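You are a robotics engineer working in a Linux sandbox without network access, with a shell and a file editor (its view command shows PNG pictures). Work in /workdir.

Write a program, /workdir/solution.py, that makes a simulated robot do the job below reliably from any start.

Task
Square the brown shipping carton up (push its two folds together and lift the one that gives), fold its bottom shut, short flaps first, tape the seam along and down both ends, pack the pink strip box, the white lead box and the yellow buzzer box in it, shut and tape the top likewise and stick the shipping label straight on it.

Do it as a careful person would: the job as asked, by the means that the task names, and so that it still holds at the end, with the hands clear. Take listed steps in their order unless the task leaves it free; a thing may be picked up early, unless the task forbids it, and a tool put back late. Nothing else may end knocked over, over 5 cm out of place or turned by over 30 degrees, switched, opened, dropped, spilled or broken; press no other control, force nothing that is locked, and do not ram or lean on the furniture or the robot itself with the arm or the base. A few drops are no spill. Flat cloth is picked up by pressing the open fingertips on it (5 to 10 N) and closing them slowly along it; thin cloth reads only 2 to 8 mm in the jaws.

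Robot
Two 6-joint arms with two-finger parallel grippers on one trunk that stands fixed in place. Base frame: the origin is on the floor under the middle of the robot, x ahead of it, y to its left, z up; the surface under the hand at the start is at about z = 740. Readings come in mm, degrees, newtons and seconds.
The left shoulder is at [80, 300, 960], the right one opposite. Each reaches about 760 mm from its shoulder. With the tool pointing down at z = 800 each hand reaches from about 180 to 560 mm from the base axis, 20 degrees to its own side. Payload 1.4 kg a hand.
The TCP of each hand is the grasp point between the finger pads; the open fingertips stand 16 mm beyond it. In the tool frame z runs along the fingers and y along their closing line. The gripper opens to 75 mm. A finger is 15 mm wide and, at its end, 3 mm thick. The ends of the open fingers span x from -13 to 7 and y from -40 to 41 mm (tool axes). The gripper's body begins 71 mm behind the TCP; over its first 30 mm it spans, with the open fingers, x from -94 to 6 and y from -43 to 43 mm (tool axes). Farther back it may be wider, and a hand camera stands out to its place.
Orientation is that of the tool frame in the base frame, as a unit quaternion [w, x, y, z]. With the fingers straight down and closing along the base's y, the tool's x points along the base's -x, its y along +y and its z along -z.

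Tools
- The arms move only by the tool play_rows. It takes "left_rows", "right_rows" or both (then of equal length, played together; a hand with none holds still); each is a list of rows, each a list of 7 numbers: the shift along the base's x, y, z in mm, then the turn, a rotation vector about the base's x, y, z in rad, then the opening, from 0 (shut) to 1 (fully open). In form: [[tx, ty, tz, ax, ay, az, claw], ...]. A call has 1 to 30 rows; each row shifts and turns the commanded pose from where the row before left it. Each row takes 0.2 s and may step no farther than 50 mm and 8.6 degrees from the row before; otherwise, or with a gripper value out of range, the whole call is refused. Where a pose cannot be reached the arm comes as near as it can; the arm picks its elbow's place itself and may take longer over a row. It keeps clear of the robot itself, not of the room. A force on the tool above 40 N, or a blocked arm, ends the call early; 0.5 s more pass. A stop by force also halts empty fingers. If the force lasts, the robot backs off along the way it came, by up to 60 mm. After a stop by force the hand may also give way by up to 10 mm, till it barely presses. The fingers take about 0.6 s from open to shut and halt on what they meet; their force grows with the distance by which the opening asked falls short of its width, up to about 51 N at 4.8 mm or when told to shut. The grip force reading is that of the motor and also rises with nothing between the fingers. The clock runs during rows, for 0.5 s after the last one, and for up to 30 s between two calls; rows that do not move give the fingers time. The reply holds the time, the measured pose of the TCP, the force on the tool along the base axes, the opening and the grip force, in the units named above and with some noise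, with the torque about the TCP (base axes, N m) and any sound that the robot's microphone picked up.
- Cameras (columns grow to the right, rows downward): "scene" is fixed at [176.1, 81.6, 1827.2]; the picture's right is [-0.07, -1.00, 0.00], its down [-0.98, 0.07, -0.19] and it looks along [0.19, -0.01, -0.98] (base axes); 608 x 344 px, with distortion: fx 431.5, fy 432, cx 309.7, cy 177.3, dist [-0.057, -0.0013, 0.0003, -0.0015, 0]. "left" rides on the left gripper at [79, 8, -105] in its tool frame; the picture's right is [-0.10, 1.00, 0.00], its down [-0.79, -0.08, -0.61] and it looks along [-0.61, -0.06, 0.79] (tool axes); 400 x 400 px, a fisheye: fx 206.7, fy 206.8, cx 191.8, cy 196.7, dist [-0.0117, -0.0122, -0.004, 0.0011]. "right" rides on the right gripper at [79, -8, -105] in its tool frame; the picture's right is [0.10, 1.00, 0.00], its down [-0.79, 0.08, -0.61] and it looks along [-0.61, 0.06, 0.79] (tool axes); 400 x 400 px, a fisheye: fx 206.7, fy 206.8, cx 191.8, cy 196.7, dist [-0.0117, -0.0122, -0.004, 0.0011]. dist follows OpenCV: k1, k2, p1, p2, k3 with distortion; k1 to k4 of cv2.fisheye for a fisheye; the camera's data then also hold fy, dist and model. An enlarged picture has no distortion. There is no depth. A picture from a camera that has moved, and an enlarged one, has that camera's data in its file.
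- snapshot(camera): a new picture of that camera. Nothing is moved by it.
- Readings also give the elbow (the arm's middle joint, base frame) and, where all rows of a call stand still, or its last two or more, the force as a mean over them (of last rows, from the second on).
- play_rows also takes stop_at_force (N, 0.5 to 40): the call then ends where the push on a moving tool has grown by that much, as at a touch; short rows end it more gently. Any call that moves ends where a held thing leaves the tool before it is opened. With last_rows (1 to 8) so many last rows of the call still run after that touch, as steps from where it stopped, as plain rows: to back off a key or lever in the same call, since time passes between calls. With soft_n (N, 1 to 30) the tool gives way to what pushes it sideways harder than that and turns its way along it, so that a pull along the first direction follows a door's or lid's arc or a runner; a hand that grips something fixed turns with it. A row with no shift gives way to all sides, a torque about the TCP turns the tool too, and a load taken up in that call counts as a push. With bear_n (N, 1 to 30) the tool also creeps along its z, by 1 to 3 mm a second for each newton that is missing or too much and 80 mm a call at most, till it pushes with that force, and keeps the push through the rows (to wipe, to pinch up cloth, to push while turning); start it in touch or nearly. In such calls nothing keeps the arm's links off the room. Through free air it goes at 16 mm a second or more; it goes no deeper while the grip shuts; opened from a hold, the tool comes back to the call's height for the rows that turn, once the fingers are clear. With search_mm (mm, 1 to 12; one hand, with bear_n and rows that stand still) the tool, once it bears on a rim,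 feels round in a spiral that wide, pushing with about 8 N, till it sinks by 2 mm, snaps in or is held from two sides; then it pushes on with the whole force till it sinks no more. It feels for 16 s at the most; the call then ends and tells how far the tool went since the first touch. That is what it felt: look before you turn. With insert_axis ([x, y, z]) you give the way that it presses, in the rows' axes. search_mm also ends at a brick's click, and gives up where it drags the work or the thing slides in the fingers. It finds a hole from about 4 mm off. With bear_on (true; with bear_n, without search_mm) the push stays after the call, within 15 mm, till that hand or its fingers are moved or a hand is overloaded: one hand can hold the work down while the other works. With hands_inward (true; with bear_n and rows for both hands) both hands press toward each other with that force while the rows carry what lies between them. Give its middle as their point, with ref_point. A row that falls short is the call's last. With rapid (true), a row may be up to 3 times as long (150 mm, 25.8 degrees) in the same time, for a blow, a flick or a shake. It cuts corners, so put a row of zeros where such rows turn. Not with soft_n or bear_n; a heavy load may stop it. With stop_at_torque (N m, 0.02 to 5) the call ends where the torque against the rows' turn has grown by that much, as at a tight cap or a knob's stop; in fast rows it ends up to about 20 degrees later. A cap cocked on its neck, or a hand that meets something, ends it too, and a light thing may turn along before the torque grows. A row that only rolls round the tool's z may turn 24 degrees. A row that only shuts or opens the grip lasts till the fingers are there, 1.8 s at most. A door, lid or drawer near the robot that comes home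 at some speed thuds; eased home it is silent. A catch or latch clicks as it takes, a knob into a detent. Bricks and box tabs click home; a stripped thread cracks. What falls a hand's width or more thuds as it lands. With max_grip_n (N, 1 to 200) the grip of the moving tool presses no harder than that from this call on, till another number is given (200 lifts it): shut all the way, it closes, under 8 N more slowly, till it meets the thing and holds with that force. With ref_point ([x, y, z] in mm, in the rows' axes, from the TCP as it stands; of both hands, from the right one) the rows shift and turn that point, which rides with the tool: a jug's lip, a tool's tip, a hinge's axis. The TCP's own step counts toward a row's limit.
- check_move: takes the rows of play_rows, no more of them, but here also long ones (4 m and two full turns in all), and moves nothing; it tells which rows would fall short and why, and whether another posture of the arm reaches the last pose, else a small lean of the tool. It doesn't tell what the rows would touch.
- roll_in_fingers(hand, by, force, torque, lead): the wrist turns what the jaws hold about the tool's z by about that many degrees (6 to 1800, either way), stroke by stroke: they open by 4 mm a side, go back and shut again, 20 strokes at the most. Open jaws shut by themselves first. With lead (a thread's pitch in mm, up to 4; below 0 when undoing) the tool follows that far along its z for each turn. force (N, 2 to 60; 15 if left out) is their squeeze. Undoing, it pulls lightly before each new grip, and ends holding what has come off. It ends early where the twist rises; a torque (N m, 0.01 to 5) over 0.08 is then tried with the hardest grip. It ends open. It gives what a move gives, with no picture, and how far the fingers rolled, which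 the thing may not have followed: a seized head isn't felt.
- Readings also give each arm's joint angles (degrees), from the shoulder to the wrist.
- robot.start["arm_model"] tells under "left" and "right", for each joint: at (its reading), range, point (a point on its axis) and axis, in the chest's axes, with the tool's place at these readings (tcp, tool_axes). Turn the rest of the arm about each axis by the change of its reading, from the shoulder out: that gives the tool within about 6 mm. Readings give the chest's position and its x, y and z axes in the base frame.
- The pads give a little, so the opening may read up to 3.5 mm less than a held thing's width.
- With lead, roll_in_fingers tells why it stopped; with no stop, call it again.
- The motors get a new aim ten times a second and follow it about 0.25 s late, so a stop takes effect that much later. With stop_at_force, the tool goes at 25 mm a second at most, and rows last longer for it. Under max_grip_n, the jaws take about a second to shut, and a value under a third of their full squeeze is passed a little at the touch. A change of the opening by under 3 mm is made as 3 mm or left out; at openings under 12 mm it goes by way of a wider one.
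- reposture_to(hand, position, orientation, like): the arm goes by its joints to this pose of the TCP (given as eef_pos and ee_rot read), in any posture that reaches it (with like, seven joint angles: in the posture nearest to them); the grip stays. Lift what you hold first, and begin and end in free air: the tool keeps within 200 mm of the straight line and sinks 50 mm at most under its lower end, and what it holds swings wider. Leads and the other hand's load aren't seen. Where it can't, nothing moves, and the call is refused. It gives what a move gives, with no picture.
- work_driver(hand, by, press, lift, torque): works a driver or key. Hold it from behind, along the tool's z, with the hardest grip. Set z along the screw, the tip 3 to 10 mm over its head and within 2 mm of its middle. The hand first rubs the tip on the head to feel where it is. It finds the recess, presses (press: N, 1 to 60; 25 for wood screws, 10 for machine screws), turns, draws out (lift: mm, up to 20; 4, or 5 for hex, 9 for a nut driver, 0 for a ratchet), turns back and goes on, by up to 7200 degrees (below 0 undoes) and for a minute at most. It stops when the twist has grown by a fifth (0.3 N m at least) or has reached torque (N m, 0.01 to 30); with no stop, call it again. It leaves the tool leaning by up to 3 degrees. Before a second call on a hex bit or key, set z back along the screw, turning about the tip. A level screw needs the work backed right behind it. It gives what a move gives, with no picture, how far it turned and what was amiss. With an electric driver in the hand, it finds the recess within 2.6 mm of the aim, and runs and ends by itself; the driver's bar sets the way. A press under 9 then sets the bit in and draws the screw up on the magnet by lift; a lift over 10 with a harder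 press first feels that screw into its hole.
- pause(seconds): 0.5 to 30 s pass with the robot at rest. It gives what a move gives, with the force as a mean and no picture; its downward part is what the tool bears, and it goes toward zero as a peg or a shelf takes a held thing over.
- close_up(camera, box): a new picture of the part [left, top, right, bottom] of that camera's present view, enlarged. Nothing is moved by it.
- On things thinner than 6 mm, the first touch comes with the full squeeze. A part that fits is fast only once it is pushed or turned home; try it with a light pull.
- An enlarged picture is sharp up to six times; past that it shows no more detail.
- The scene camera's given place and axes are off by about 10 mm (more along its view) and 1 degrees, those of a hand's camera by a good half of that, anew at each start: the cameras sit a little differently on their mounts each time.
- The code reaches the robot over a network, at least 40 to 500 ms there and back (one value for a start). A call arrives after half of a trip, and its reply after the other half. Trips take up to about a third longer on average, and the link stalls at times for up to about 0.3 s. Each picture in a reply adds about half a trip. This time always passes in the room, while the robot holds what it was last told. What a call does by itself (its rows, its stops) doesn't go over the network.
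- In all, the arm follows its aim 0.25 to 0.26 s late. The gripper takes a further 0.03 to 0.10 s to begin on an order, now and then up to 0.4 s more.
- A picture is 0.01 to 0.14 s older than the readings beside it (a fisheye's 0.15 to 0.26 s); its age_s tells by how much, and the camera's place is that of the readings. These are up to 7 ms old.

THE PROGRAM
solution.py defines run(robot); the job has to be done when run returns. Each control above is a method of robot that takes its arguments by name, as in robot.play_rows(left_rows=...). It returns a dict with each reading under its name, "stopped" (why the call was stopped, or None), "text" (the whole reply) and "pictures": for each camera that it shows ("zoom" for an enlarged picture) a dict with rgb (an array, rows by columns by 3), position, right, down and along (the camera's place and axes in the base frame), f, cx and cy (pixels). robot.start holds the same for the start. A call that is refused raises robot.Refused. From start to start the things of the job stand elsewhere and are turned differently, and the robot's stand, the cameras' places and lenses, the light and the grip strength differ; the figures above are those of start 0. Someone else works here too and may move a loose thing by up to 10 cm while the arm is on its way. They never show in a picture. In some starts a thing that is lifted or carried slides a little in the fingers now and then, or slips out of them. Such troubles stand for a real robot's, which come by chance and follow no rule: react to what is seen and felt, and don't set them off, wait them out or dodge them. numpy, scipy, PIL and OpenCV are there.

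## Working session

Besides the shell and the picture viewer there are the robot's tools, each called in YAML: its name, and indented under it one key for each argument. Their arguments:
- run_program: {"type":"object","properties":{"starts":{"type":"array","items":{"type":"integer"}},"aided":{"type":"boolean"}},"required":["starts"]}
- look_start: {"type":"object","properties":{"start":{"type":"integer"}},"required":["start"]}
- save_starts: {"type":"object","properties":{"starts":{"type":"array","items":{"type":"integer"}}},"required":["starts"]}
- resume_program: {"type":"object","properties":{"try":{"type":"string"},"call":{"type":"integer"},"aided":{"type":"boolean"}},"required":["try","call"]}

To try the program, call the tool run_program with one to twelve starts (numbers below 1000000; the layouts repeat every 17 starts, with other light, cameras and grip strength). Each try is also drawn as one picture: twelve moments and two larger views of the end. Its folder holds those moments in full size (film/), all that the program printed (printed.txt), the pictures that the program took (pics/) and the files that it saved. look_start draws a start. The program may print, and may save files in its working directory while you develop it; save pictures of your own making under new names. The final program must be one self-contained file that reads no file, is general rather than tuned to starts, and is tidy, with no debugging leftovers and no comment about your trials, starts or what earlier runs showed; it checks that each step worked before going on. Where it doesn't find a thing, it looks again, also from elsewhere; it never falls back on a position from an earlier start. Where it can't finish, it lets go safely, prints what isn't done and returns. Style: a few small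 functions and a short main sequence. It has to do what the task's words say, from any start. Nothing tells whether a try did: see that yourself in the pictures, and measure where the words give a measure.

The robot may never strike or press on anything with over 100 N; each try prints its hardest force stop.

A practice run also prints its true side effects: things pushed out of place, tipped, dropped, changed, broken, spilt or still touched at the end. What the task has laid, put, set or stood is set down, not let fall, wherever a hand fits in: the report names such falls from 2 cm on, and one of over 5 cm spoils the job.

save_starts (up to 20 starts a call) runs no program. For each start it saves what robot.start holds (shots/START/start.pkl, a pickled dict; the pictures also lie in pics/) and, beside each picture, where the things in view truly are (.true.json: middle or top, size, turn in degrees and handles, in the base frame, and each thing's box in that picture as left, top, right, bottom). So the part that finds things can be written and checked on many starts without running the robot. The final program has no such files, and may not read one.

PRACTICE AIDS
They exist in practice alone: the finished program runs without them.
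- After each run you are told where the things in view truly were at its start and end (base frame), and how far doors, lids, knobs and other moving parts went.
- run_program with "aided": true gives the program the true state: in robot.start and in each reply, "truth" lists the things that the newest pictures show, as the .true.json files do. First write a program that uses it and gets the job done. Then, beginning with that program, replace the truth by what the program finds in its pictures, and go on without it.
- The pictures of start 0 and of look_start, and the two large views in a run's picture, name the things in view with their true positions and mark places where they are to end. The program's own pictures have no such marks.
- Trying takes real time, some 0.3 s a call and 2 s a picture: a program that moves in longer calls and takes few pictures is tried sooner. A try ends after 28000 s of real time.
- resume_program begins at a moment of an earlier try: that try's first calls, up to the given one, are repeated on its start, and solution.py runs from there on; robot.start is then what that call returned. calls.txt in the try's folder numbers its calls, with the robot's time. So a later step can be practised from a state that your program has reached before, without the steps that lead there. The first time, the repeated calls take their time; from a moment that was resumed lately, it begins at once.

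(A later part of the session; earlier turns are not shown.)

```bash
cd /workdir; cat fin/world.py fin/things.py
```

```text
from hands import *
from cal import *
from track import *

PARK = (12, -18, 105, 65, 0, 0)
LOOKS = [(15, 12, 163, -62, -64, -85), (-61, 25, 145, -74, 38, -85), (-25, 58, 31, 69, -22, -107), (-64, 22, 72, 76, 36, -89),
         (-36, 17, 99, 49, -1, -27), (-14, 16, 100, 39, 0, 0), (-61, 54, 58, 75, 41, -16), (-28, 43, 38, 76, 8, 88),
         (-58, 26, 69, 77, 10, 103), (-64, -2, 160, -52, 44, 72), (5, 15, 158, -73, -58, 92), (21, -15, 135, 29, -60, 107),
         (9, -1, 120, 46, 1, 17)]
UNKNOWN_ROOM = {'things': (pose((0, 0, TABLE)), (2000, 2000, 78)), 'wall': (pose((0, 990, 1000)), (2000, 500, 1000)),
                'leaflet': (pose((510, 0, TABLE), turn(Y, 30)) @ pose((200, 0, 150)), (200, 420, 170))}
BULK = {'flat': ((0, 0, 0), FLAT), 'gun': ((0, 0, 0), vec(307, 125, 58)), 'label': ((13, 0, -38), vec(142, 118, 78)),
        **{name: ((0, 0, 0), size) for name, size in BOXES.items()}}
NONE = np.zeros(3)
FAIR_FIT = 0.06


def go_to_posture(rig, hand, q=PARK):
    side = SIDE[hand]
    rig.travel(hand, chain(hand, vec(*q) * (side, 1, 1, 1, side, side))[0], 1, speed=220, spin=40)


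def close_up(rig, point, radius):
    """The scene camera's enlarged picture of a place, in a list that is empty if it does not see the place."""
    middle, size = rig.scene.project(point), vec(*rig.scene.rgb.shape[1::-1])
    half = size / size[1] * radius * scale_at(rig.scene, point)
    low, high = (middle - half).clip(0, size), (middle + half).clip(0, size)
    return [rig.look('scene', np.r_[low, high])] if (high - low > half).all() else []


def glance(rig, point, radius=190):
    """Pictures of a place from all the cameras that face it."""
    views = close_up(rig, point, radius)
    for hand, arm in rig.arms.items():
        sight = apply(inv(arm.at()), point) - (79, 0, -105)
        if unit(sight) @ (-0.61, 0, 0.79) > 0.5 and np.linalg.norm(sight) < 560:
            views.append(rig.look(hand))
    return views


def look_round(rig, hands, postures=LOOKS):
    views = []
    for hand in hands:
        for q in postures:
            go_to_posture(rig, hand, q)
            views.append(rig.look(hand))
        go_to_posture(rig, hand)
    return views


def remember(rig, name, T):
    shift, size = BULK[name]
    rig.things[name], rig.blocks[name] = T, (T @ pose(shift), size / 2)
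    return T


def free_hands(rig):
    return [hand for hand, arm in rig.arms.items() if not arm.held and not arm.push.any() and (arm.claw > 0 or arm.width < 1)]


def bring_camera(rig, hand, point, facing=Z):
    """Bring a hand's camera to where it sees a place that faces this way."""
    def viewpoint(way):
        sight = slanted(*way[:2])
        R = axes(sight, x=turn(sight, way[2]) @ -Z) @ turn(Y, 18)
        return pose(point - way[3] * sight - R @ (79, 0, -105), R)
    ways = itertools.product(range(-180, 180, 20), (15, 35, 50, 62), (0, -40, 40, -80, 80), (230, 280, 340))
    way, value = choose(ways, lambda w: 25 * (1 + slanted(*w[:2]) @ facing) + 0.02 * w[3], lambda w: ease(rig, hand, [viewpoint(w)], solid(rig), 75))
    log('camera', hand, way, '%.0f %.2f' % (value, -slanted(*way[:2]) @ facing))  #D
    if value > 0:
        rig.travel(hand, viewpoint(way), 1)


def searches(rig, near, radius):
    """Pictures for finding a thing, ever more thoroughly, each with the pose round which to search."""
    if near is not None:
        yield glance(rig, near[:3, 3], radius), near
        for hand in sorted(free_hands(rig), key=lambda hand: -SIDE[hand] * near[1, 3])[:1]:
            bring_camera(rig, hand, near[:3, 3])
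            yield glance(rig, near[:3, 3], radius + 110), near
    views = look_round(rig, free_hands(rig), LOOKS[2:9]) + [rig.look('scene')]
    yield views, near
    yield views, None


def locate(rig, name):
    """Look at a thing again; if it is not where it was, look for it from elsewhere."""
    for views, near in searches(rig, rig.things.get(name), 200 if name in ('flat', 'gun') else 130):
        T = FINDERS[name](views, near, rig.edge)
        noted(rig, name, views, T)  #D
        if T is not None:
            return remember(rig, name, T)
    raise Failed('cannot find the ' + name)


def survey(rig):
    """Look round with all cameras, calibrate the robot by what they see, and find the room and the things."""
    rig.blocks = dict(UNKNOWN_ROOM)
    for hand in SIDE:
        go_to_posture(rig, hand)
    rig.scene = rig.look('scene')
    views = [rig.scene]
    for place in ((740, 100, 880), (740, -100, 880), (390, 30, 745), (560, -380, 800), (450, 300, 770)):
        views += close_up(rig, vec(*place), 150)
    views += look_round(rig, SIDE)
    marks = calibrate(rig, [view for view in views if view.camera == 'scene' or np.abs(view.arms[view.camera].strain()).max() < 1.5])
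    for arm in rig.arms.values():
        arm.aim = arm.at()
    rig.edge, rig.wall = find_table(views)
    rig.blocks = {'wall': (pose((0, rig.wall + 500, 1000)), (2000, 500, 1000)), 'leaflet': find_leaflet(marks)}
    found = {name: find(views, None, rig.edge) for name, find in FINDERS.items()}
    align(rig, views, found)  #D
    for name in sorted(found, key=lambda name: found[name] is None):
        locate(rig, name) if found[name] is None else remember(rig, name, found[name])
    rig.last_seen = flat_carton(rig.things.pop('flat'))
    note_carton(rig, rig.last_seen)
    del rig.blocks['flat']


def note_carton(rig, carton):
    rig.carton, rig.blocks['carton'] = carton, carton.block()
    return carton.S


def see_carton(rig, *loose, **angles):
    """Measure where the carton is, and those of its angles that may have changed."""
    guess = rig.carton.changed(**angles)
    note_carton(rig, guess)
    views = glance(rig, guess.block()[0][:3, 3])
    carton, fit = track(views, guess, loose)
    tracked(rig, views, guess, loose, carton, fit)  #D
    check(fit > FAIR_FIT, 'the carton is not as it should be')
    rig.last_seen = carton
    return note_carton(rig, carton)


def find_carton(rig):
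    """Search for the carton, which may be as it was last seen, as it was meant to be, or flat."""
    for views, near in searches(rig, rig.carton.block()[0], 260):
        flat = find_flat(views, None, rig.edge) if near is None and rig.last_seen.lies() else None
        guesses = [rig.carton, rig.last_seen] if flat is None else [flat_carton(flat)]
        loose = [('walls',) if guess.lies() else FLAPS + ('walls',) * (guess.angles['other'] == 0) for guess in guesses]
        carton, fit = max((track(views, *way) for way in zip(guesses, loose)), key=lambda found: found[1])
        tracked(rig, views, guesses[0], loose[0], carton, fit)  #D
        if fit > 2 * FAIR_FIT:
            rig.last_seen = carton
            return note_carton(rig, carton)
    raise Failed('cannot find the carton')


def solid(rig, *skip):
    return FIXED + [block for name, block in rig.blocks.items() if name not in skip]


def ease(rig, hand, poses, blocks, width=30, held=()):
    """The least of the degrees that the joints keep from their ends and of the millimetres that the hand keeps from blocks."""
    least = np.inf
    for T in poses:
        least = min(least, rig.arms[hand].margin(T))
        if least > -5:
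            spheres = balls(hand, joints_for(hand, T)[0], width, held)
            least = min(least, clearance(spheres, blocks[1:]) + 6, clearance(spheres[4:], blocks[:1]) + 6)
    return least


def choose(options, cost, worth, enough=10):
    """The option whose worth, counted up to what is enough, most exceeds its cost; and that worth."""
    best = (-np.inf, None, None)
    for option in sorted(options, key=cost):
        if enough - cost(option) <= best[0]:
            break
        value = min(enough, worth(option))
        best = max(best, (value - cost(option), option, value), key=lambda b: b[0])
    return best[1:]


def site(rig, usual, poses, swivels=(0,), further=lambda S, blocks: np.inf):
    """The place near the usual one at which a carton stands free and the hands best take their poses; and a test for places that will do."""
    blocks = solid(rig, 'carton', *BOXES)

    def worth(S):
        rim = np.vstack([a + (np.roll(a, 1, 0) - a) * s for a in Carton(S, **usual.angles).corners() for s in (0, 0.5)])
        room = min(clearance(np.c_[rim, np.zeros(len(rim))], blocks[1:]) - 4, rim[:, 0].mean() - rig.edge - 70, further(S, blocks))
        room = room if usual.lies() else min(room, rim[:, 0].min() - rig.edge + 38)
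        return room if room < -15 else min(room, *(ease(rig, hand, own, blocks) for hand, own in poses(S).items()))
    changes = itertools.product(range(-80, 61, 10), range(-80, 61, 20), swivels)
    change, value = choose(changes, lambda c: 0.05 * np.linalg.norm(vec(*c) * (1, 1, 2)), lambda c: worth(slid(usual.S, c)))
    log('site', change, 'worth %.0f' % value)  #D
    goal = slid(usual.S, change)
    return goal, lambda S: (gap(S, goal) < vec(9, 3)).all() or (gap(S, goal) < vec(32, 9)).all() and worth(S) > value - 6


def reach(rig, poses, claw, *loose):
    """Bring the hands to their poses near the carton; they follow if it turns out to have moved."""
    for _ in range(4):
        S = rig.carton.S
        for hand, T in poses(S).items():
            rig.travel(hand, T, claw[hand] if isinstance(claw, dict) else claw)
        rig.settle(*poses(S))
        if (gap(S, see_carton(rig, *loose)) < vec(14, 7)).all():
            return rig.carton.S
    raise Failed('the carton does not stay in place')


def reach_thing(rig, hand, name, hover, claw):
    """Bring a hand to its pose near a thing and look again; gives the thing's pose, or None if it has moved."""
    T = rig.things[name]
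    rig.travel(hand, T @ hover, claw)
    rig.settle(hand)
    seen = locate(rig, name)
    if name in BOXES and seen[:3, 0] @ T[:3, 0] < 0:
        seen = remember(rig, name, slid(seen, (0, 0, 180)))
    return seen if (gap(T, seen) < vec(14, 10)).all() else None


def lift(rig, *hands, by=45 * Z):
    rig.relax(*hands)
    rig.move({hand: shifted(rig.arms[hand].aim, by) for hand in hands}, push=dict.fromkeys(hands, NONE))


def arrived(rig, hand):
    """Whether a hand that went down got to its aim, rather than onto something."""
    arm = rig.arms[hand]
    off = arm.at()[:3, 3] - arm.aim[:3, 3]
    log('    arrived', off)  #D
    return off[2] < 7 and np.hypot(*off[:2]) < 9
from see import *

BOXES = {'pink': vec(115, 52, 36), 'white': vec(105, 55, 38), 'yellow': vec(80, 54, 34)}
LABEL, LABEL_HEIGHT = vec(114, 76, 0), 75
FLAT = vec(374, 255, 10)
SOLID = {'grey': 1, 'pink': 1, 'yellow': 1, 'tape': 1, 'green': -1, 'card': -0.6}
CARD = {'card': 1, 'tape': 0.6, 'green': -1, 'grey': -0.5, 'pink': -0.2, 'yellow': -0.5, 'red': -0.5}
ROLL = {'red': 1, 'tape': 1, 'pink': 0.5, 'green': -1, 'grey': -0.6, 'card': -0.3}
RED = {'red': 1, 'pink': 0.3, 'tape': -1, 'green': -1, 'grey': -0.6, 'card': -1, 'yellow': -1}
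PAPER = {'white': 2, 'grey': -1, 'green': -1, 'card': -1}
GUN_PARTS = np.array([[(36 + 35 * np.cos(a), 10.5 + 35 * np.sin(a), 24) for a in np.arange(32) * np.pi / 16], block(vec(126, 17.5, 26), (-86, -17, 0))])


def area(height, near, edge, reach=170, step=4.0):
    """A level grid round a pose, or over the whole table, which begins at x = edge."""
    if near is None:
        return lattice(pose((edge + 340, -70, TABLE + height)), (380, 720), step)
    return lattice(pose((*near[:2, 3], TABLE + height)), (reach, reach), step)


def find_table(views):
    """The x of the table's near edge and the y of its left edge."""
    grid = lattice(pose((450, 0, TABLE)), (450, 950), 5)
    green = cv2.morphologyEx((overhead(views, {'green': 1}, grid) > 0.5).astype(np.uint8), cv2.MORPH_OPEN, np.ones((7, 7)))
    spots = grid[green > 0]
    return np.percentile(spots[np.abs(spots[:, 1]) < 300, 0], 0.5), np.percentile(spots[spots[:, 0] < 550, 1], 99.5)


def find_leaflet(marks):
    """The block behind the leaflet's printed face."""
    spots = marks[(marks[:, 2] > TABLE + 90) & (marks[:, 2] < TABLE + 290) & (marks[:, 0] > 480)]
    for most in (60, 25, 10, 5):
        plane = np.linalg.lstsq(np.c_[spots[:, 1:] - (0, TABLE), np.ones(len(spots))], spots[:, 0], rcond=None)[0]
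        spots = spots[np.abs(np.c_[spots[:, 1:] - (0, TABLE), np.ones(len(spots))] @ plane - spots[:, 0]) < most]
    y = np.percentile(spots[:, 1], (1, 99)).mean()
    foot = pose((plane[2] + plane[0] * y, y, TABLE), turn(Z, -np.degrees(np.arctan(plane[0]))) @ turn(Y, np.degrees(np.arctan(plane[1]))))
    return foot @ pose((100, 0, 130)), vec(100, 235, 180)


def find_box(views, near, edge, name):
    size, grid = BOXES[name], area(BOXES[name][2], near, edge)
    hues = {hue: 5 if hue == name else -4 for hue in ('pink', 'yellow', 'tape', 'red')}
    if name == 'white':
        hues.update(white=1, card=-2)
    layers = [(overhead(views, SOLID, grid), oblong(size, 16), 85), (overhead(views, hues, grid), oblong(size + 12), 75)]
    T, score = best_place(grid, layers, range(0, 180, 12))
    log('   ', name, 'score %.2f' % score)  #D
    if score > 1.3:
        return fit_outline(views, shifted(T, -size[2] / 2 * Z), [block(size)], SOLID)


def find_flat(views, near, edge):
    """The flat carton's middle, with x from its short panel to its printed one."""
    grid = area(FLAT[2], near, edge - 60, 330)
    T, score = best_place(grid, [(overhead(views, CARD, grid), oblong(FLAT, 20), 250)], range(0, 180, 6))
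    log('    flat score %.2f' % score)  #D
    if score > 0.8:
        T = fit_outline(views, shifted(T, -FLAT[2] / 2 * Z), tiles(FLAT, (7, 5, 1)), CARD)
        if near is not None:
            return slid(T, (0, 0, 180 * (T[:3, 0] @ near[:3, 0] < 0)))
        ink = 0
        for view in best_views(views, T[:3, 3], 10):
            strip = lattice(shifted(T, 7 * Z), (150, 28), 1.5)
            dark = cv2.morphologyEx(resample(view, view.rgb[..., 1], strip), cv2.MORPH_BLACKHAT, np.ones((9, 9)))
            seen = cv2.erode(resample(view, view.free * (colours(view)['card'] > 0.3), strip), np.ones((5, 5)))
            ink += seen[:, -60:].mean() * seen[:, :60].mean() * ((dark * seen)[:, -60:].mean() - (dark * seen)[:, :60].mean())
        log('    ink %.1f' % ink)  #D
        return slid(T, (0, 0, 180 * (ink < 0)))


def find_gun(views, near, edge):
    grid = area(45, near, edge - 60, 260)
    layers = [(overhead(views, ROLL, grid), oblong((96, 96), 18, (36, 8)), 130), (overhead(views, {'red': 1}, grid), oblong((120, 28), 0, (-90, -17)), 160)]
    T, score = best_place(grid, layers, range(0, 360, 8))
    log('    gun score %.2f' % score)  #D
    if score > 1.0:
        return fit_outline(views, shifted(T, -16 * Z), GUN_PARTS, RED)


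def covered(views, weights, T, size):
    """How much of a level oblong shows these colours."""
    return overhead(views, weights, lattice(T, size[:2] / 2 - 6, 4)).mean()


def tape_contrast(view, F, half):
    """Along a face of the carton, how much more orange its middle is than its sides; nan where it is not seen."""
    colours(view)
    grid = lattice(F, (half, 48), 4)
    seen = resample(view, view.free, grid) * (units(view.T[:3, 3] - grid) @ F[:3, 2] > 0.15)
    logs = 100 * np.log(resample(view, cv2.GaussianBlur(view.rgb.astype(np.float32), (0, 0), 1), grid) + 2)
    hue = logs[..., 0] - logs[..., 2]
    return np.where(seen.min(0) > 0.9, np.median(hue[9:16], 0) - np.median(np.r_[hue[:4], hue[-4:]], 0), np.nan)


def bare_lengths(views, S):
    """The millimetres without tape down the left end, along the seam and down the right end of the opening S."""
    faces = [(S @ pose((-114, 0, -20), turn(Y, -90)), 14), (S @ pose(3 * Z), 102), (S @ pose((114, 0, -20), turn(Y, 90)), 14)]
    lengths = []
    for F, half in faces:
        contrast = np.abs([tape_contrast(view, F, half) for view in views])
        near = np.isfinite(contrast[[view.camera != 'scene' for view in views]]).any(0)
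        lengths.append(4 * (near & ~(contrast > 11).any(0)).sum())
    return lengths


def label_on(views, S):
    """The label's pose in the frame S of the carton's top, or None."""
    grid = lattice(pose(S[:3, 3] + 3 * Z), (190, 190), 3)
    top = (np.abs(apply(inv(S), grid)[..., :2]) < (125, 90)).all(-1)
    T, score = best_place(grid, [(overhead(views, {'white': 1}, grid) * top, oblong(LABEL, 12), 85)], range(0, 180, 3))
    log('    label on top %.2f' % score)  #D
    return inv(S) @ T if score > 0.3 else None


def find_label(views, near, edge):
    """The label's middle, with x from its free end into the feeder."""
    grid = area(LABEL_HEIGHT, near, edge)
    feeder = overhead(views, {'grey': 2, 'white': -2}, grid)
    T, score = best_place(grid, [(overhead(views, PAPER, grid), oblong(LABEL, 14), 85), (feeder, oblong((118, 118), 0, (25, 0)), 110)], range(0, 360, 8))
    log('    label score %.2f' % score)  #D
    if score > 1.5:
        return fit_outline(views, T, [block(LABEL)], PAPER)


FINDERS = {'flat': find_flat, 'gun': find_gun, 'label': find_label, **{name: partial(find_box, name=name) for name in BOXES}}
```

```bash
cd /workdir; cat fin/handle.py fin/hands.py fin/dev.py
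```

```text
from world import *

GUN_BALLS = vec((-135, -17, 0, 22), (-95, -17, 0, 22), (-50, -17, 0, 25), (36, 8, 0, 58), (100, -30, 0, 30), (138, -48, 0, 28))
BOX_PLACES = {'white': ((-52, 14), 34, 10), 'yellow': ((61, 14), -26, -18), 'pink': ((0, -12), 0, -2)}
Handling = namedtuple('Handling', 'hand width claw squeeze hover height load')
HANDLING = {'gun': Handling('right', 22, 0.75, 200, 80, 30, (GUN_BALLS, 4.7, (20, -5, 0), ROLLER)),
            **{name: Handling('left', size[1] - 1, 1, 25, 60, 52, ([(x * (size[0] / 2 - 25), 0, 0, 30) for x in (-1, 0, 1)], 1.5)) for name, size in BOXES.items()}}


def grip_ease(rig, name, T, grip, *ignored):
    """How easily the hand takes a thing at T with this grip."""
    how = HANDLING[name]
    return ease(rig, how.hand, [shifted(T @ grip, z * Z) for z in (0, how.hover)], solid(rig, name, *ignored), 75 * how.claw)


def pick(rig, name, grip):
    """Lift a thing off the table; tells whether the hand has it."""
    how = HANDLING[name]
    arm, T = rig.arms[how.hand], reach_thing(rig, how.hand, name, shifted(grip, how.hover * Z), how.claw)
    if T is None:
        return False
    for height in (30, 0):
        rig.move({how.hand: shifted(T @ grip, height * Z)}, speed=60)
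        rig.settle(how.hand)
    if arrived(rig, how.hand):
        rig.grip({how.hand: 0}, max_grip_n=how.squeeze)
    status(rig, 'grip', [how.hand])  #D
    if abs(arm.width - how.width) > 5:
        rig.grip({how.hand: how.claw}, max_grip_n=200)
        lift(rig, how.hand, by=how.hover * Z)
        return False
    arm.carry(name, grip, *how.load)
    arm.least_width = how.width - 12
    del rig.blocks[name]
    lift(rig, how.hand, by=how.height * Z)
    return True


def release(rig, name):
    """Take the weight off the hand and open it just enough."""
    how = HANDLING[name]
    arm = rig.arms[how.hand]
    arm.carry(None)
    rig.move({how.hand: shifted(arm.at(), Z)})
    rig.grip({how.hand: how.claw if name == 'gun' else (how.width + 14) / 75}, max_grip_n=200)


def put(rig, name, T):
    """Set a held thing down on the table."""
    how = HANDLING[name]
    goal = T @ rig.arms[how.hand].hold
    rig.travel(how.hand, shifted(goal, how.height * Z), speed=120)
    rig.move({how.hand: shifted(goal, 15 * Z)}, speed=70)
    rig.settle(how.hand)
    rig.move({how.hand: shifted(goal, -4 * Z)}, speed=30)
    release(rig, name)
    remember(rig, name, T)
    lift(rig, how.hand, by=how.hover * Z)
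    locate(rig, name)


def let_go(rig):
    """Put back what the hands carry, open them and draw them back."""
    for hand, arm in rig.arms.items():
        if arm.load in HANDLING and arm.width < arm.least_width:
            T = arm.at() @ inv(arm.hold)
            remember(rig, arm.load, pose((*T[:2, 3], rig.things[arm.load][2, 3]), turn(Z, azimuth_of(T[:3, 0]))))
            arm.carry(None)
        arm.least_width, arm.trim = 0.0, np.zeros(6)
    for hand, arm in sorted(rig.arms.items(), key=lambda item: item[1].load is not None):
        with suppress(Failed):
            rig.move({hand: arm.at()}, push={hand: NONE})
            if arm.load is None:
                rig.grip({hand: max(arm.claw, 0.25)}, max_grip_n=200)
            lift(rig, hand, by=40 * Z - 50 * arm.aim[:3, 2])
        with suppress(Failed):
            if arm.load in HANDLING:
                put(rig, arm.load, rig.things[arm.load])
            if arm.load is None:
                arm.carry(None)
                go_to_posture(rig, hand)


def packing_grip(rig, name, B):
    """The grip on a box at B with which it goes into the carton, and how easily the hand takes it."""
    grips = [pose(R=turn(Z, a)) @ box_grip(BOXES[name], *BOX_PLACES[name][1:]) for a in (0, 180)]
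    return max(((grip, grip_ease(rig, name, B, grip)) for grip in grips), key=lambda g: g[1])


def out_of_the_way(name, B):
    corners = apply(B, CUBE * BOXES[name] / 2)
    return corners[:, 1].min() > 280 or corners[:, 0].min() > 570 and corners[:, 1].min() > 100


def parking(rig, name):
    """A grip on a box and a free place on the left, out of the carton's way, from which the box can be packed."""
    size, B = BOXES[name], rig.things[name]
    others = [rig.blocks[other] for other in (*BOXES, 'carton') if other != name and other in rig.blocks]

    def grip_for(flip, off, tilt, side):
        grip = box_grip(size, off, tilt)
        return pose(R=turn(Z, flip)) @ about(grip[:3, 3], X, side) @ grip

    def spot_worth(spot):
        P = pose((*spot[:2], B[2, 3]), turn(Z, spot[2]))
        rim = apply(P, block(size))
        if not out_of_the_way(name, P) or rim[:, 0].min() < rig.edge + 10 or clearance(np.c_[rim, np.full(len(rim), 22)], others) < 0:
            return -99
        return min(packing_grip(rig, name, P)[1], grip_ease(rig, name, P, grip))
    grips = itertools.product((0, 180), (0, -20, 20), range(-60, 41, 10), (0, -12, 12))
    way, value = choose(grips, lambda g: 0.04 * abs(g[1]) + 0.06 * abs(g[2]) + 0.3 * abs(g[3]), lambda g: grip_ease(rig, name, B, grip_for(*g)))
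    log('parking', name, way, '%.0f' % value)  #D
    if value > 0:
        grip = grip_for(*way)
        spots = itertools.product(range(240, 641, 20), range(310, 511, 15), range(0, 360, 20))
        spot, room = choose(spots, lambda s: 0.01 * np.hypot(s[0] - B[0, 3], s[1] - 400) + 0.5 * abs(np.sin(np.radians(s[2]))), spot_worth)
        log('     to', spot, '%.0f' % room)  #D
        if room > 0:
            return grip, pose((*spot[:2], B[2, 3]), turn(Z, spot[2]))


def drag_box(rig, name):
    """Press on a box that the jaws cannot get round and draw it toward the open table."""
    size, B = BOXES[name], rig.things[name]
    by = 75 * unit(vec(430, 300, B[2, 3]) - B[:3, 3])

    def press(way):
        return aimed(apply(B, (size / 2 - (14, 12, 0)) * (*way[:2], 1)), *way[2:])
    ways = itertools.product((0, -1, 1), (0, -1, 1), range(0, 360, 45), (10, 30, 50), (0, -60, 60))
    way, value = choose(ways, lambda w: abs(w[0]) + abs(w[1]) + 0.05 * w[3], lambda w: ease(rig, 'left', [shifted(press(w), b) for b in (45 * Z, 8 * Z, by + 8 * Z)], solid(rig, name), 0))
    log('drag', name, way, '%.0f' % value)  #D
    check(value > -4, 'the %s box is out of reach' % name)
    rig.travel('left', shifted(press(way), 45 * Z), 0)
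    rig.move({'left': shifted(press(way), 10 * Z)})
    rig.settle('left')
    rig.move({'left': press(way)}, push={'left': -4 * Z}, speed=15)
    rig.firm({'left': [shifted(press(way), s * by) for s in (0.3, 0.6, 1)]}, {'left': 2 * unit(by) - 4 * Z}, {'left': Z}, speed=50)
    lift(rig, 'left', by=70 * Z)
    remember(rig, name, shifted(B, by))
    for other in BOXES.keys() & rig.things.keys():
        locate(rig, other)


def clear_site(rig):
    """Move the boxes that are in the carton's way, or that cannot be packed from where they are."""
    for _ in range(12):
        awkward = [name for name, B in rig.things.items() if name in BOXES and (not out_of_the_way(name, B) or packing_grip(rig, name, B)[1] < 3)]
        if not awkward:
            return
        plans = ((name, parking(rig, name)) for name in sorted(awkward, key=lambda name: -rig.things[name][1, 3]))
        name, plan = next(((name, plan) for name, plan in plans if plan), (awkward[0], None))
        if plan is None:
            drag_box(rig, name)
        elif pick(rig, name, plan[0]):
            put(rig, name, plan[1])
    raise Failed('the boxes could not be moved aside')


def gun_bulk(G):
    return np.c_[apply(G, GUN_BALLS[:, :3]), GUN_BALLS[:, 3]]


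def turning_grip(rig, *places):
    """The grip by which the gun is best moved between these places."""
    grips = {tilt: tool((-58, -17, -6), slanted(0, tilt), x=-X, point=NONE) for tilt in range(25, 51, 5)}
    return grips[choose(grips, lambda tilt: 0.1 * tilt, lambda tilt: min(rig.arms['right'].margin(shifted(G @ grips[tilt], z * Z)) for G in places for z in (0, 80)))[0]]


def shift_gun(rig, goal, grip):
    """Set the gun, which lies on its side, down elsewhere."""
    if pick(rig, 'gun', grip):
        G = rig.things['gun']
        rig.gun_home = G if rig.gun_home is None else rig.gun_home
        rig.move({'right': [shifted(blend(G, goal, s) @ grip, 30 * Z) for s in (0.25, 0.5, 0.75, 1)]})
        put(rig, 'gun', goal)


def gun_stand(rig, turning):
    """A place near the gun from which the hand can take it the way that taping needs; None if its present place will do."""
    home, blocks = rig.things['gun'], solid(rig, 'gun', 'carton')

    def worth(change, grips=(turning, GRIP_TO_TAPE)):
        G = slid(home, change)
        parts = gun_bulk(G)
        fits = min(-315 - (parts[:, 1] + parts[:, 3]).max(), parts[3, 0] - rig.edge - 70, parts[2, 0] - rig.edge, parts[:, 1].min() - rig.wall + 1270) + 10
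        fits = min(fits, clearance(parts, blocks[1:]) - 5, *(clearance(gun_bulk(blend(home, G, s)), blocks[1:]) - min(5, clearance(gun_bulk(home), blocks[1:])) + 10 for s in (0.2, 0.4, 0.7)))
        return fits if fits < 0 else min(fits, *(grip_ease(rig, 'gun', G, grip, 'carton') for grip in grips))
    here = worth((0, 0, 0), [GRIP_TO_TAPE])
    if here < 1:
        change, value = choose(itertools.product(range(-220, 81, 20), range(-140, 161, 20), range(-20, 91, 10)), lambda c: 0.02 * np.linalg.norm(c), worth)
        log('gun stand', change, '%.0f -> %.0f' % (here, value))  #D
        return slid(home, change) if value > here + 8 else None


def take_gun(rig):
    """Pick the gun up the way that taping needs, after turning it on the table if need be."""
    for _ in range(7):
        turning = turning_grip(rig, rig.things['gun'])
        stand = gun_stand(rig, turning)
        if stand is not None:
            shift_gun(rig, stand, turning)
        elif pick(rig, 'gun', GRIP_TO_TAPE):
            rig.gun_home = rig.things['gun'] if rig.gun_home is None else rig.gun_home
            return
    raise Failed('the tape gun could not be picked up')


def put_gun_back(rig):
    for _ in range(5):
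        if rig.gun_home is None or (gap(rig.things['gun'], rig.gun_home) < vec(20, 10)).all():
            return
        shift_gun(rig, rig.gun_home, turning_grip(rig, rig.gun_home, rig.things['gun']))
    raise Failed('the tape gun is not back in its place')
from rig import *

ROLLER = vec(141.5, -50.5, 0)
SHORT_FOLD = [(150, 40, 52, 26, 15), (105, 40, 52, 26, 15), (85, 40, 50, 26, 15), (70, 38, 44, 28, 15), (60, 22, 24, 32, 8), (56, 8, -3, 38, 3), (60, 0, -27, 42, 0)]


def tool(p, z, x=None, y=None, point=TIP):
    """Tool pose with the fingertips at p and the fingers along z."""
    R = axes(z, x=x, y=y)
    return pose(np.asarray(p, float) - R @ point, R)


def slanted(azimuth, tilt):
    """The direction that leans from straight down toward an azimuth."""
    return turn(Z, azimuth) @ turn(Y, -tilt) @ -Z


def aimed(p, azimuth, tilt, roll=0):
    fingers = slanted(azimuth, tilt)
    return tool(p, fingers, x=turn(fingers, roll) @ -Z)


def azimuth_of(v):
    return np.degrees(np.arctan2(v[1], v[0]))


def natural(hand, p, tilt):
    """The hand leaning away from its shoulder."""
    return aimed(p, azimuth_of(p - arm_base(hand)), tilt)


def seam_frame(x, y, z, swivel=0):
    """Frame of a carton's opening: x along the seam to the right, y away from the robot."""
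    return pose((x, y, z), turn(Z, swivel - 90))


def end_tool(S, hand, p, slope, lean=0):
    """A hand that reaches in from its own end of the opening S, jaws across the seam; p's x counts toward that end."""
    end = -SIDE[hand]
    R = turn(X, lean) @ axes(slanted(0, -end * slope), x=vec(end, 0, -1))
    return S @ pose(vec(*p) * (end, 1, 1) - R @ TIP, R)


def short_tool(S, hand, stage):
    """A hand on its way to folding the short flap at its end."""
    return end_tool(S, hand, SHORT_FOLD[stage][:3], *SHORT_FOLD[stage][3:])


def fold_tools(F, angle, out=(0, 0), up=0):
    """Both hands on the two folds of the lying carton, whose walls stand at this angle; F lies under its lower wall."""
    astride = np.interp(angle, (45, 86), (0, 1))
    fold = vec(111 + out[1] - 7 * astride, -25, 7 + up + 5 * astride) + turn(Y, -angle) @ (150, 0, 0)
    right = tool(fold, slanted(0, -30 - angle / 8), x=-Y, point=TIP + (0, 9, 0))
    return {'left': F @ tool((-115 - out[0], -25, 2 + up), slanted(0, 35), x=-Y), 'right': F @ about(fold, right[:3, 1], -10) @ right}


def lip_tool(S, off, deep=22):
    """The left hand's jaws round the upper flap of a lying carton, coming from above and from the left."""
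    along, across = turn(X, -28) @ -Z, turn(X, -28) @ Y
    return S @ pose((0, 77, 77) + along * deep + across * off, axes(along * np.cos(0.66) + X * np.sin(0.66), x=-X))


def hang_tool(S):
    """The left hand that holds the standing carton by its far flap."""
    return S @ pose((0, 77, 55), axes(slanted(0, 38), x=-X))


def wall_tool(S, angle, off=10, z=-20):
    """The left hand's far finger outside the left wall, which stands at this angle."""
    p = vec(-110, 75, z) + turn(Z, angle) @ (-100, off, 0)
    return end_tool(S, 'left', (-p[0], p[1] - 38, z), 48)


def flap_tool(S, angle=0, height=54, out=88):
    """The left hand's fingers astride the far flap, which is folded by this angle."""
    return about(apply(S, (0, 77, 0)), S[:3, 0], angle) @ end_tool(S, 'left', (out, 77, height), 69)


def bridge_tool(S, p):
    """The right hand lying over both short flaps."""
    return S @ tool(p, slanted(194, 47), x=turn(Z, 14) @ (-1, 0, 1))


def near_tool(S, angle, height):
    """The open right hand's near fingertip on the near flap, which is folded by this angle."""
    return end_tool(S, 'right', vec(-25, -39, 0) + turn(X, -angle) @ (0, -5, height), 34)


def corner_tool(S, hand, out=0):
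    """Open jaws round an upright edge of the carton: the far left one or the near right one."""
    end, swivel = -SIDE[hand], azimuth_of(S[:3, 1])
    outward = unit((end, -end, 0))
    azimuth, twist = (45 - 0.75 * swivel, 12 - 0.5 * swivel) if hand == 'left' else (20 - 0.6 * swivel, -8)
    return S @ tool(vec(end * 114, -end * 79, -26) + outward * (out - 21), slanted(azimuth_of(-outward) + azimuth, 48), y=-turn(Z, twist + 90) @ outward)


def clamp_tool(K, hand, out=0):
    """Open fingertips on an end wall of the carton whose middle is K."""
    end = -SIDE[hand]
    R = turn(X, -33) @ axes((-end * np.cos(0.244), np.sin(0.244), 0), x=Y)
    return K @ pose(vec(end * (114 + out), -25, 8) - R @ TIP, R)


def gun_at(S, along, height, lean):
    """Pose of the tape gun whose roller is at this place over the seam and which runs to the left."""
    R = turn(Y, lean) @ np.column_stack([-Z, X, -Y])
    return S @ pose((along, 0, height) - R @ ROLLER, R)


def side_tool(S, p):
    """The left hand reaching onto the carton from its far side."""
    return aimed(apply(S, p), azimuth_of(S[:3, 1]) - 143, 60, -60)


def box_grip(size, off, tilt, deep=17):
    return tool((-off, 0, size[2] / 2 - deep), slanted(0, tilt), x=X)


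def label_grip(azimuth, pitch, deep=14):
    return tool((deep - 57, 0, 0), slanted(azimuth, 90 - pitch), y=Z)


GRIP_TO_TAPE = tool((-42, -17, -5), slanted(0, 15), x=X, point=np.zeros(3))
import pickle, os, time, traceback, sys
np.set_printoptions(precision=1,suppress=True,linewidth=200)
_logf=open('log.txt','w'); _trf=open('trace.txt','w'); DEV={'n':0,'G':np.eye(4),'look':0,'step':''}
def log(*a): print(*a,file=_logf,flush=True)
def status(rig,tag='',hands=SIDE):
    for h in hands:
        a=rig.arms[h]; T=a.at()
        log('  ',tag,'t%.0f'%rig.reply['time'],h[0],'at',T[:3,3],'err',T[:3,3]-a.aim[:3,3],'%.1fdeg'%gap(T,a.aim)[1],'F',a.force,'w',a.width)
class Counted:
    def __init__(s,robot): s.__dict__.update(_r=robot,start=robot.start,Refused=robot.Refused)
    def __getattr__(s,k):
        f=getattr(s._r,k)
        def g(**a):
            if k=='play_rows' and FILM and not a.pop('whole',0):
                n=len(a.get('left_rows') or a['right_rows'])
                for i in range(0,n,FILM):
                    r=g(whole=1,**{q:x[i:i+FILM] if q.endswith('rows') else x for q,x in a.items()}); spy(RIG[0],r)
                    if r['stopped']: break
                return r
            DEV['n']+=1; r=f(**a)
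            if k in('play_rows','pause') and RIG:
                w=sys._getframe(1); st=[]
                while w: st.append('%s:%d'%(w.f_code.co_name,w.f_lineno)); w=w.f_back
                print(DEV['n'],'t%.1f'%r['time'],len(a.get('left_rows') or a.get('right_rows') or []),'<'.join(x.split(':')[0] for x in st[1:4]),*['| %s q %s trail %s F %s w %.1f g %.0f'%(h[0],read_joints(r,h),joints_for(h,RIG[0].arms[h].sent)[0]-read_joints(r,h),np.r_[r[h+'_wrist_force'],100*np.array(r[h+'_torque'])],r[h+'_grip_width'],r[h+'_grasp_force']) for h in SIDE if h+'_rows' in a],r['stopped'] or '',file=_trf,flush=True)
            for l in r['text'].split('\n'):
                if 'hear' in l and 'rip' not in l: log('     HEARD',l[:100])
            return r
        return g
RIG=[]
def spy(rig,r=None,tag=''):
    rig.moved=False
    for a in rig.arms.values(): a.read(r or rig.reply)
    V=close_up(rig,vec(380,0,840),260)+[rig.look(h) for h in SIDE if h[0] in SPY]; T=truths(V); c=rig.carton and true_carton(T,rig.carton,DEV['G']); keep('spy',V)
    P=[apply(inv(under(c) if abs(c.S[2,1])>0.7 else c.S),apply(a.at(),a.point)).round() if c else a.at()[:3,3].round() for a in rig.arms.values()]
    log('     spy',tag,DEV['look'],c and show(c),'L',P[0],rig.arms['left'].force.round(),'R',P[1],rig.arms['right'].force.round())
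def truths(views): return {t['name'].replace('brown shipping carton','c').strip():t for v in views for t in v.truth or []}
def true_things(T):
    o={k.split()[0]:pose(t['centre'],turn(Z,t['yaw'])) for k,t in T.items() if 'box' in k}
    if 'c inside' in T: t=T['c inside']; R=turn(Z,t['yaw']); o['flat']=pose(vec(*t['top'][:2],745)+44.5*R[:,1]+77*R[:,0],R)
    if 'red tape gun' in T: t=T['red tape gun']; o['gun']=pose(t['centre'],turn(Z,t['yaw']))
    if 'shipping label' in T: t=T['shipping label']; o['label']=pose(t['centre'],turn(Z,t['yaw']+90))
    return o
def yaw_of(T): return np.degrees(np.arctan2(T[1,0],T[0,0]))
def miss(k,F,T):
    p=180 if k in BOXES else 360
    return '%s %s'%(k,None) if F is None else '%s %s %.0f'%(k,F[:2,3].round(),yaw_of(F))+('' if T is None else ' err %s %.1f'%(F[:2,3]-(DEV['G']@T)[:2,3],(yaw_of(F)-yaw_of(DEV['G']@T)+p/2)%p-p/2))
def keep(name,views,**extra):
    os.makedirs('looks',exist_ok=True); DEV['look']+=1
    V=[{**{k:x for k,x in v.__dict__.items() if k not in('colours','free')},'arms':{h:a.__dict__ for h,a in v.arms.items()}} for v in views]
    pickle.dump(dict(extra,views=V,G=DEV['G'],step=DEV['step'],n=DEV['n']),open('looks/%03d_%s.pkl'%(DEV['look'],name),'wb'))
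def align(rig,views,F):
    T=true_things(truths(views)); ks=[k for k in F if F[k] is not None and k in T and gap(F[k],T[k])[0]<60]
    if len(ks)>2:
        A=np.array([F[k][:3,3] for k in ks]); B=np.array([T[k][:3,3] for k in ks]); a,b=A.mean(0),B.mean(0)
        R=turn(Z,np.degrees(np.arctan2(np.cross(B-b,A-a)[:,2].sum(),((A-a)*(B-b))[:,:2].sum()))); DEV['G']=pose((a-R@b)*(1,1,0),R)
    log('edge %.0f wall %.0f'%(rig.edge,rig.wall),'|'.join(miss(k,F[k],T.get(k)) for k in F))
def noted(rig,name,views,F):
    log('   #%d'%(DEV['look']+1),'t%.0f'%rig.reply['time'],miss(name,F,true_things(truths(views)).get(name)),[v.camera[0] for v in views]); keep(name,views,found=F,near=rig.things.get(name),thing=name)
def cparts(th):
    c,s=np.cos(np.radians(th)),np.sin(np.radians(th)); P={}
    for n,p,h in (('front',(-75*c,-75*s-2),50.5),('back',(75*c,75*s+2),50.5),('left',(-110-2*s,2*c),46.5),('right',(110+2*s,-2*c),46.5)):
        P['c %s wall'%n if n!='front' else 'c']=('centre',vec(p[0],0,p[1]))
        P['c %s bottom flap'%n]=('pivot',vec(p[0],-h,p[1])); P['c %s top flap'%n]=('pivot',vec(p[0],h,p[1]))
    return P
def true_carton(T,guess,G):
    top=guess.angles['other']>45; last=DEV.setdefault('angles',{})
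    last.update({k:t['now'] for k,t in T.items() if 'now' in t})
    th=next((T[k]['now'] if k!='c back wall' else 180-T[k]['now'] for k in ('c left wall','c right wall','c back wall') if k in T),last.get('th',2)); last['th']=th
    P=cparts(th); ks=[k for k in P if k in T]
    if len(ks)<3: return None
    A=[P[k][1] for k in ks]; B=[vec(*T[k][P[k][0]]) for k in ks]; a,b=np.mean(A,0),np.mean(B,0)
    A=[p-a for p in A]; B=[p-b for p in B]
    for k in ks:
        if 'flap' in k and k.split()[1] in('front','back'):
            A.append(X*60*(1 if k in('c back bottom flap','c front top flap') else -1)); B.append(60*vec(*T[k]['axis']))
    R=Rotation.align_vectors(np.array(B),np.array(A))[0].as_matrix(); K=G@pose(b-R@a,R)
    sx=1 if K[:3,0]@guess.S[:3,0]>0 else -1; z=Y*(1 if top else -1); y=np.cross(z,X*sx)
    S=K@pose(z*50.5,np.column_stack([X*sx,y,z])); e='top' if top else 'bottom'
    names=dict(far='back' if y[2]>0 else 'front',near='front' if y[2]>0 else 'back',right='right' if sx>0 else 'left',left='left' if sx>0 else 'right')
    c=Carton(S,walls=180-th if top else th,other=guess.angles['other'],**{k:last.get('c %s %s flap'%(n,e),0) for k,n in names.items()})
    c.legs=[last.get('c %s %s flap'%(n,'bottom' if top else 'top'),0) for n in names.values()]; return c
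def show(c): return '%s yaw %.1f tip %.0f '%(c.S[:3,3],yaw_of(c.S)+90,np.degrees(np.arccos(min(1,max(abs(c.S[2,2]),abs(c.S[2,1]))))))+' '.join('%s=%.0f'%(k[0],a) for k,a in c.angles.items() if k!='other')
def tracked(rig,views,guess,loose,c,fit):
    T=truths(views); true=true_carton(T,c,DEV['G']); tag='   #%d t%.0f %s'%(DEV['look']+1,rig.reply['time'],''.join(v.camera[0] for v in views))
    keep('carton',views,guess=(guess.S,guess.angles),loose=loose,true=true and (true.S,true.angles,true.legs),blocks=dict(rig.blocks),found=(c.S,c.angles))
    log(tag,show(c),'fit %.2f'%fit,'| off' if true else '',*([c.S[:2,3]-true.S[:2,3],'%.1f'%(yaw_of(c.S)-yaw_of(true.S)),' '.join('%s%+.0f'%(k[0],a-true.angles[k]) for k,a in c.angles.items() if abs(a-true.angles[k])>4),'tip %s'%show(true).split('tip ')[1].split()[0]] if true else []))
def peek(rig,*cams):
    r=[rig.look(c) for c in cams]; return r,truths(r)
def gunlog(rig,S,tag):
    R=rig.arms['right']; s=''
    if tag in('ready','first half','down'):
        V,T=peek(rig,'right','scene'); keep('gun_held',V,grip=R.hold,S=S); g=T.get('red tape gun')
        if g: s='grip off %s'%apply(inv(R.at()@inv(R.hold)),apply(DEV['G'],g['centre']))
    log('    ',tag,'roller',apply(inv(S),apply(R.at(),R.point)),'F',S[:3,:3].T@R.force,'w',R.width,s)
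def boxlog(rig):
    V,T=peek(rig,'left'); keep('packed',V,S=rig.carton.S)
    log('     boxes',*['%s %s %.0f tilt %s'%(k[:5],apply(inv(rig.carton.S)@DEV['G'],t['centre']).round(),t['yaw'],t.get('tilt')) for k,t in T.items() if 'box' in k])
def labellog(rig,tag):
    V,T=peek(rig,'right','scene'); keep('label_'+tag,V,S=rig.carton.S); t=T.get('shipping label'); R=rig.arms['right']
    log('     label',tag,t and (apply(inv(rig.carton.S)@DEV['G'],t['centre']).round(),'yaw',t['yaw']+yaw_of(DEV['G'])-yaw_of(rig.carton.S),'tilt',t.get('tilt')),'w',R.width)
def pack_state(rig):
    d={k:v for k,v in rig.__dict__.items() if k not in('robot','arms','scene','carton','reply','last_seen')}
    return dict(rig=d,arms={h:a.__dict__ for h,a in rig.arms.items()},scene=rig.scene and {k:v for k,v in rig.scene.__dict__.items() if k not in('arms','colours','free')},carton=rig.carton and (rig.carton.S,rig.carton.angles),dev=dict(DEV))
def run_dev(robot):
    rig=Rig(Counted(robot)); first=0; RIG.append(rig)
    if RESUME:
        s=pickle.load(open('/workdir/runs/%s/ck%02d.pkl'%RESUME,'rb')); first=RESUME[1]; rig.__dict__.update(s['rig']); DEV.update(s['dev'])
        for h in SIDE: rig.arms[h].__dict__.update(s['arms'][h])
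        rig.scene=View.__new__(View); rig.scene.__dict__.update(s['scene']); rig.last_seen=rig.carton=s['carton'] and Carton(s['carton'][0],**s['carton'][1])
    try:
        for k,(step,_) in enumerate(STEPS):
            if first<=k<=LAST:
                DEV['step']='%02d_%s'%(k,step.__name__); log('== %d %s call %d t%.0f'%(k,step.__name__,DEV['n'],rig.reply['time'])); pickle.dump(pack_state(rig),open('ck%02d.pkl'%k,'wb')); attempt(rig,step)
        log('DONE t%.0f'%rig.reply['time']); pickle.dump(pack_state(rig),open('ck%02d.pkl'%(min(LAST,len(STEPS))+1),'wb')); log('call',DEV['n'])
    except Failed as e: log('FAILED',e,'call',DEV['n'])
    except Exception: log('CRASH',traceback.format_exc()[-900:])
run=run_dev
```

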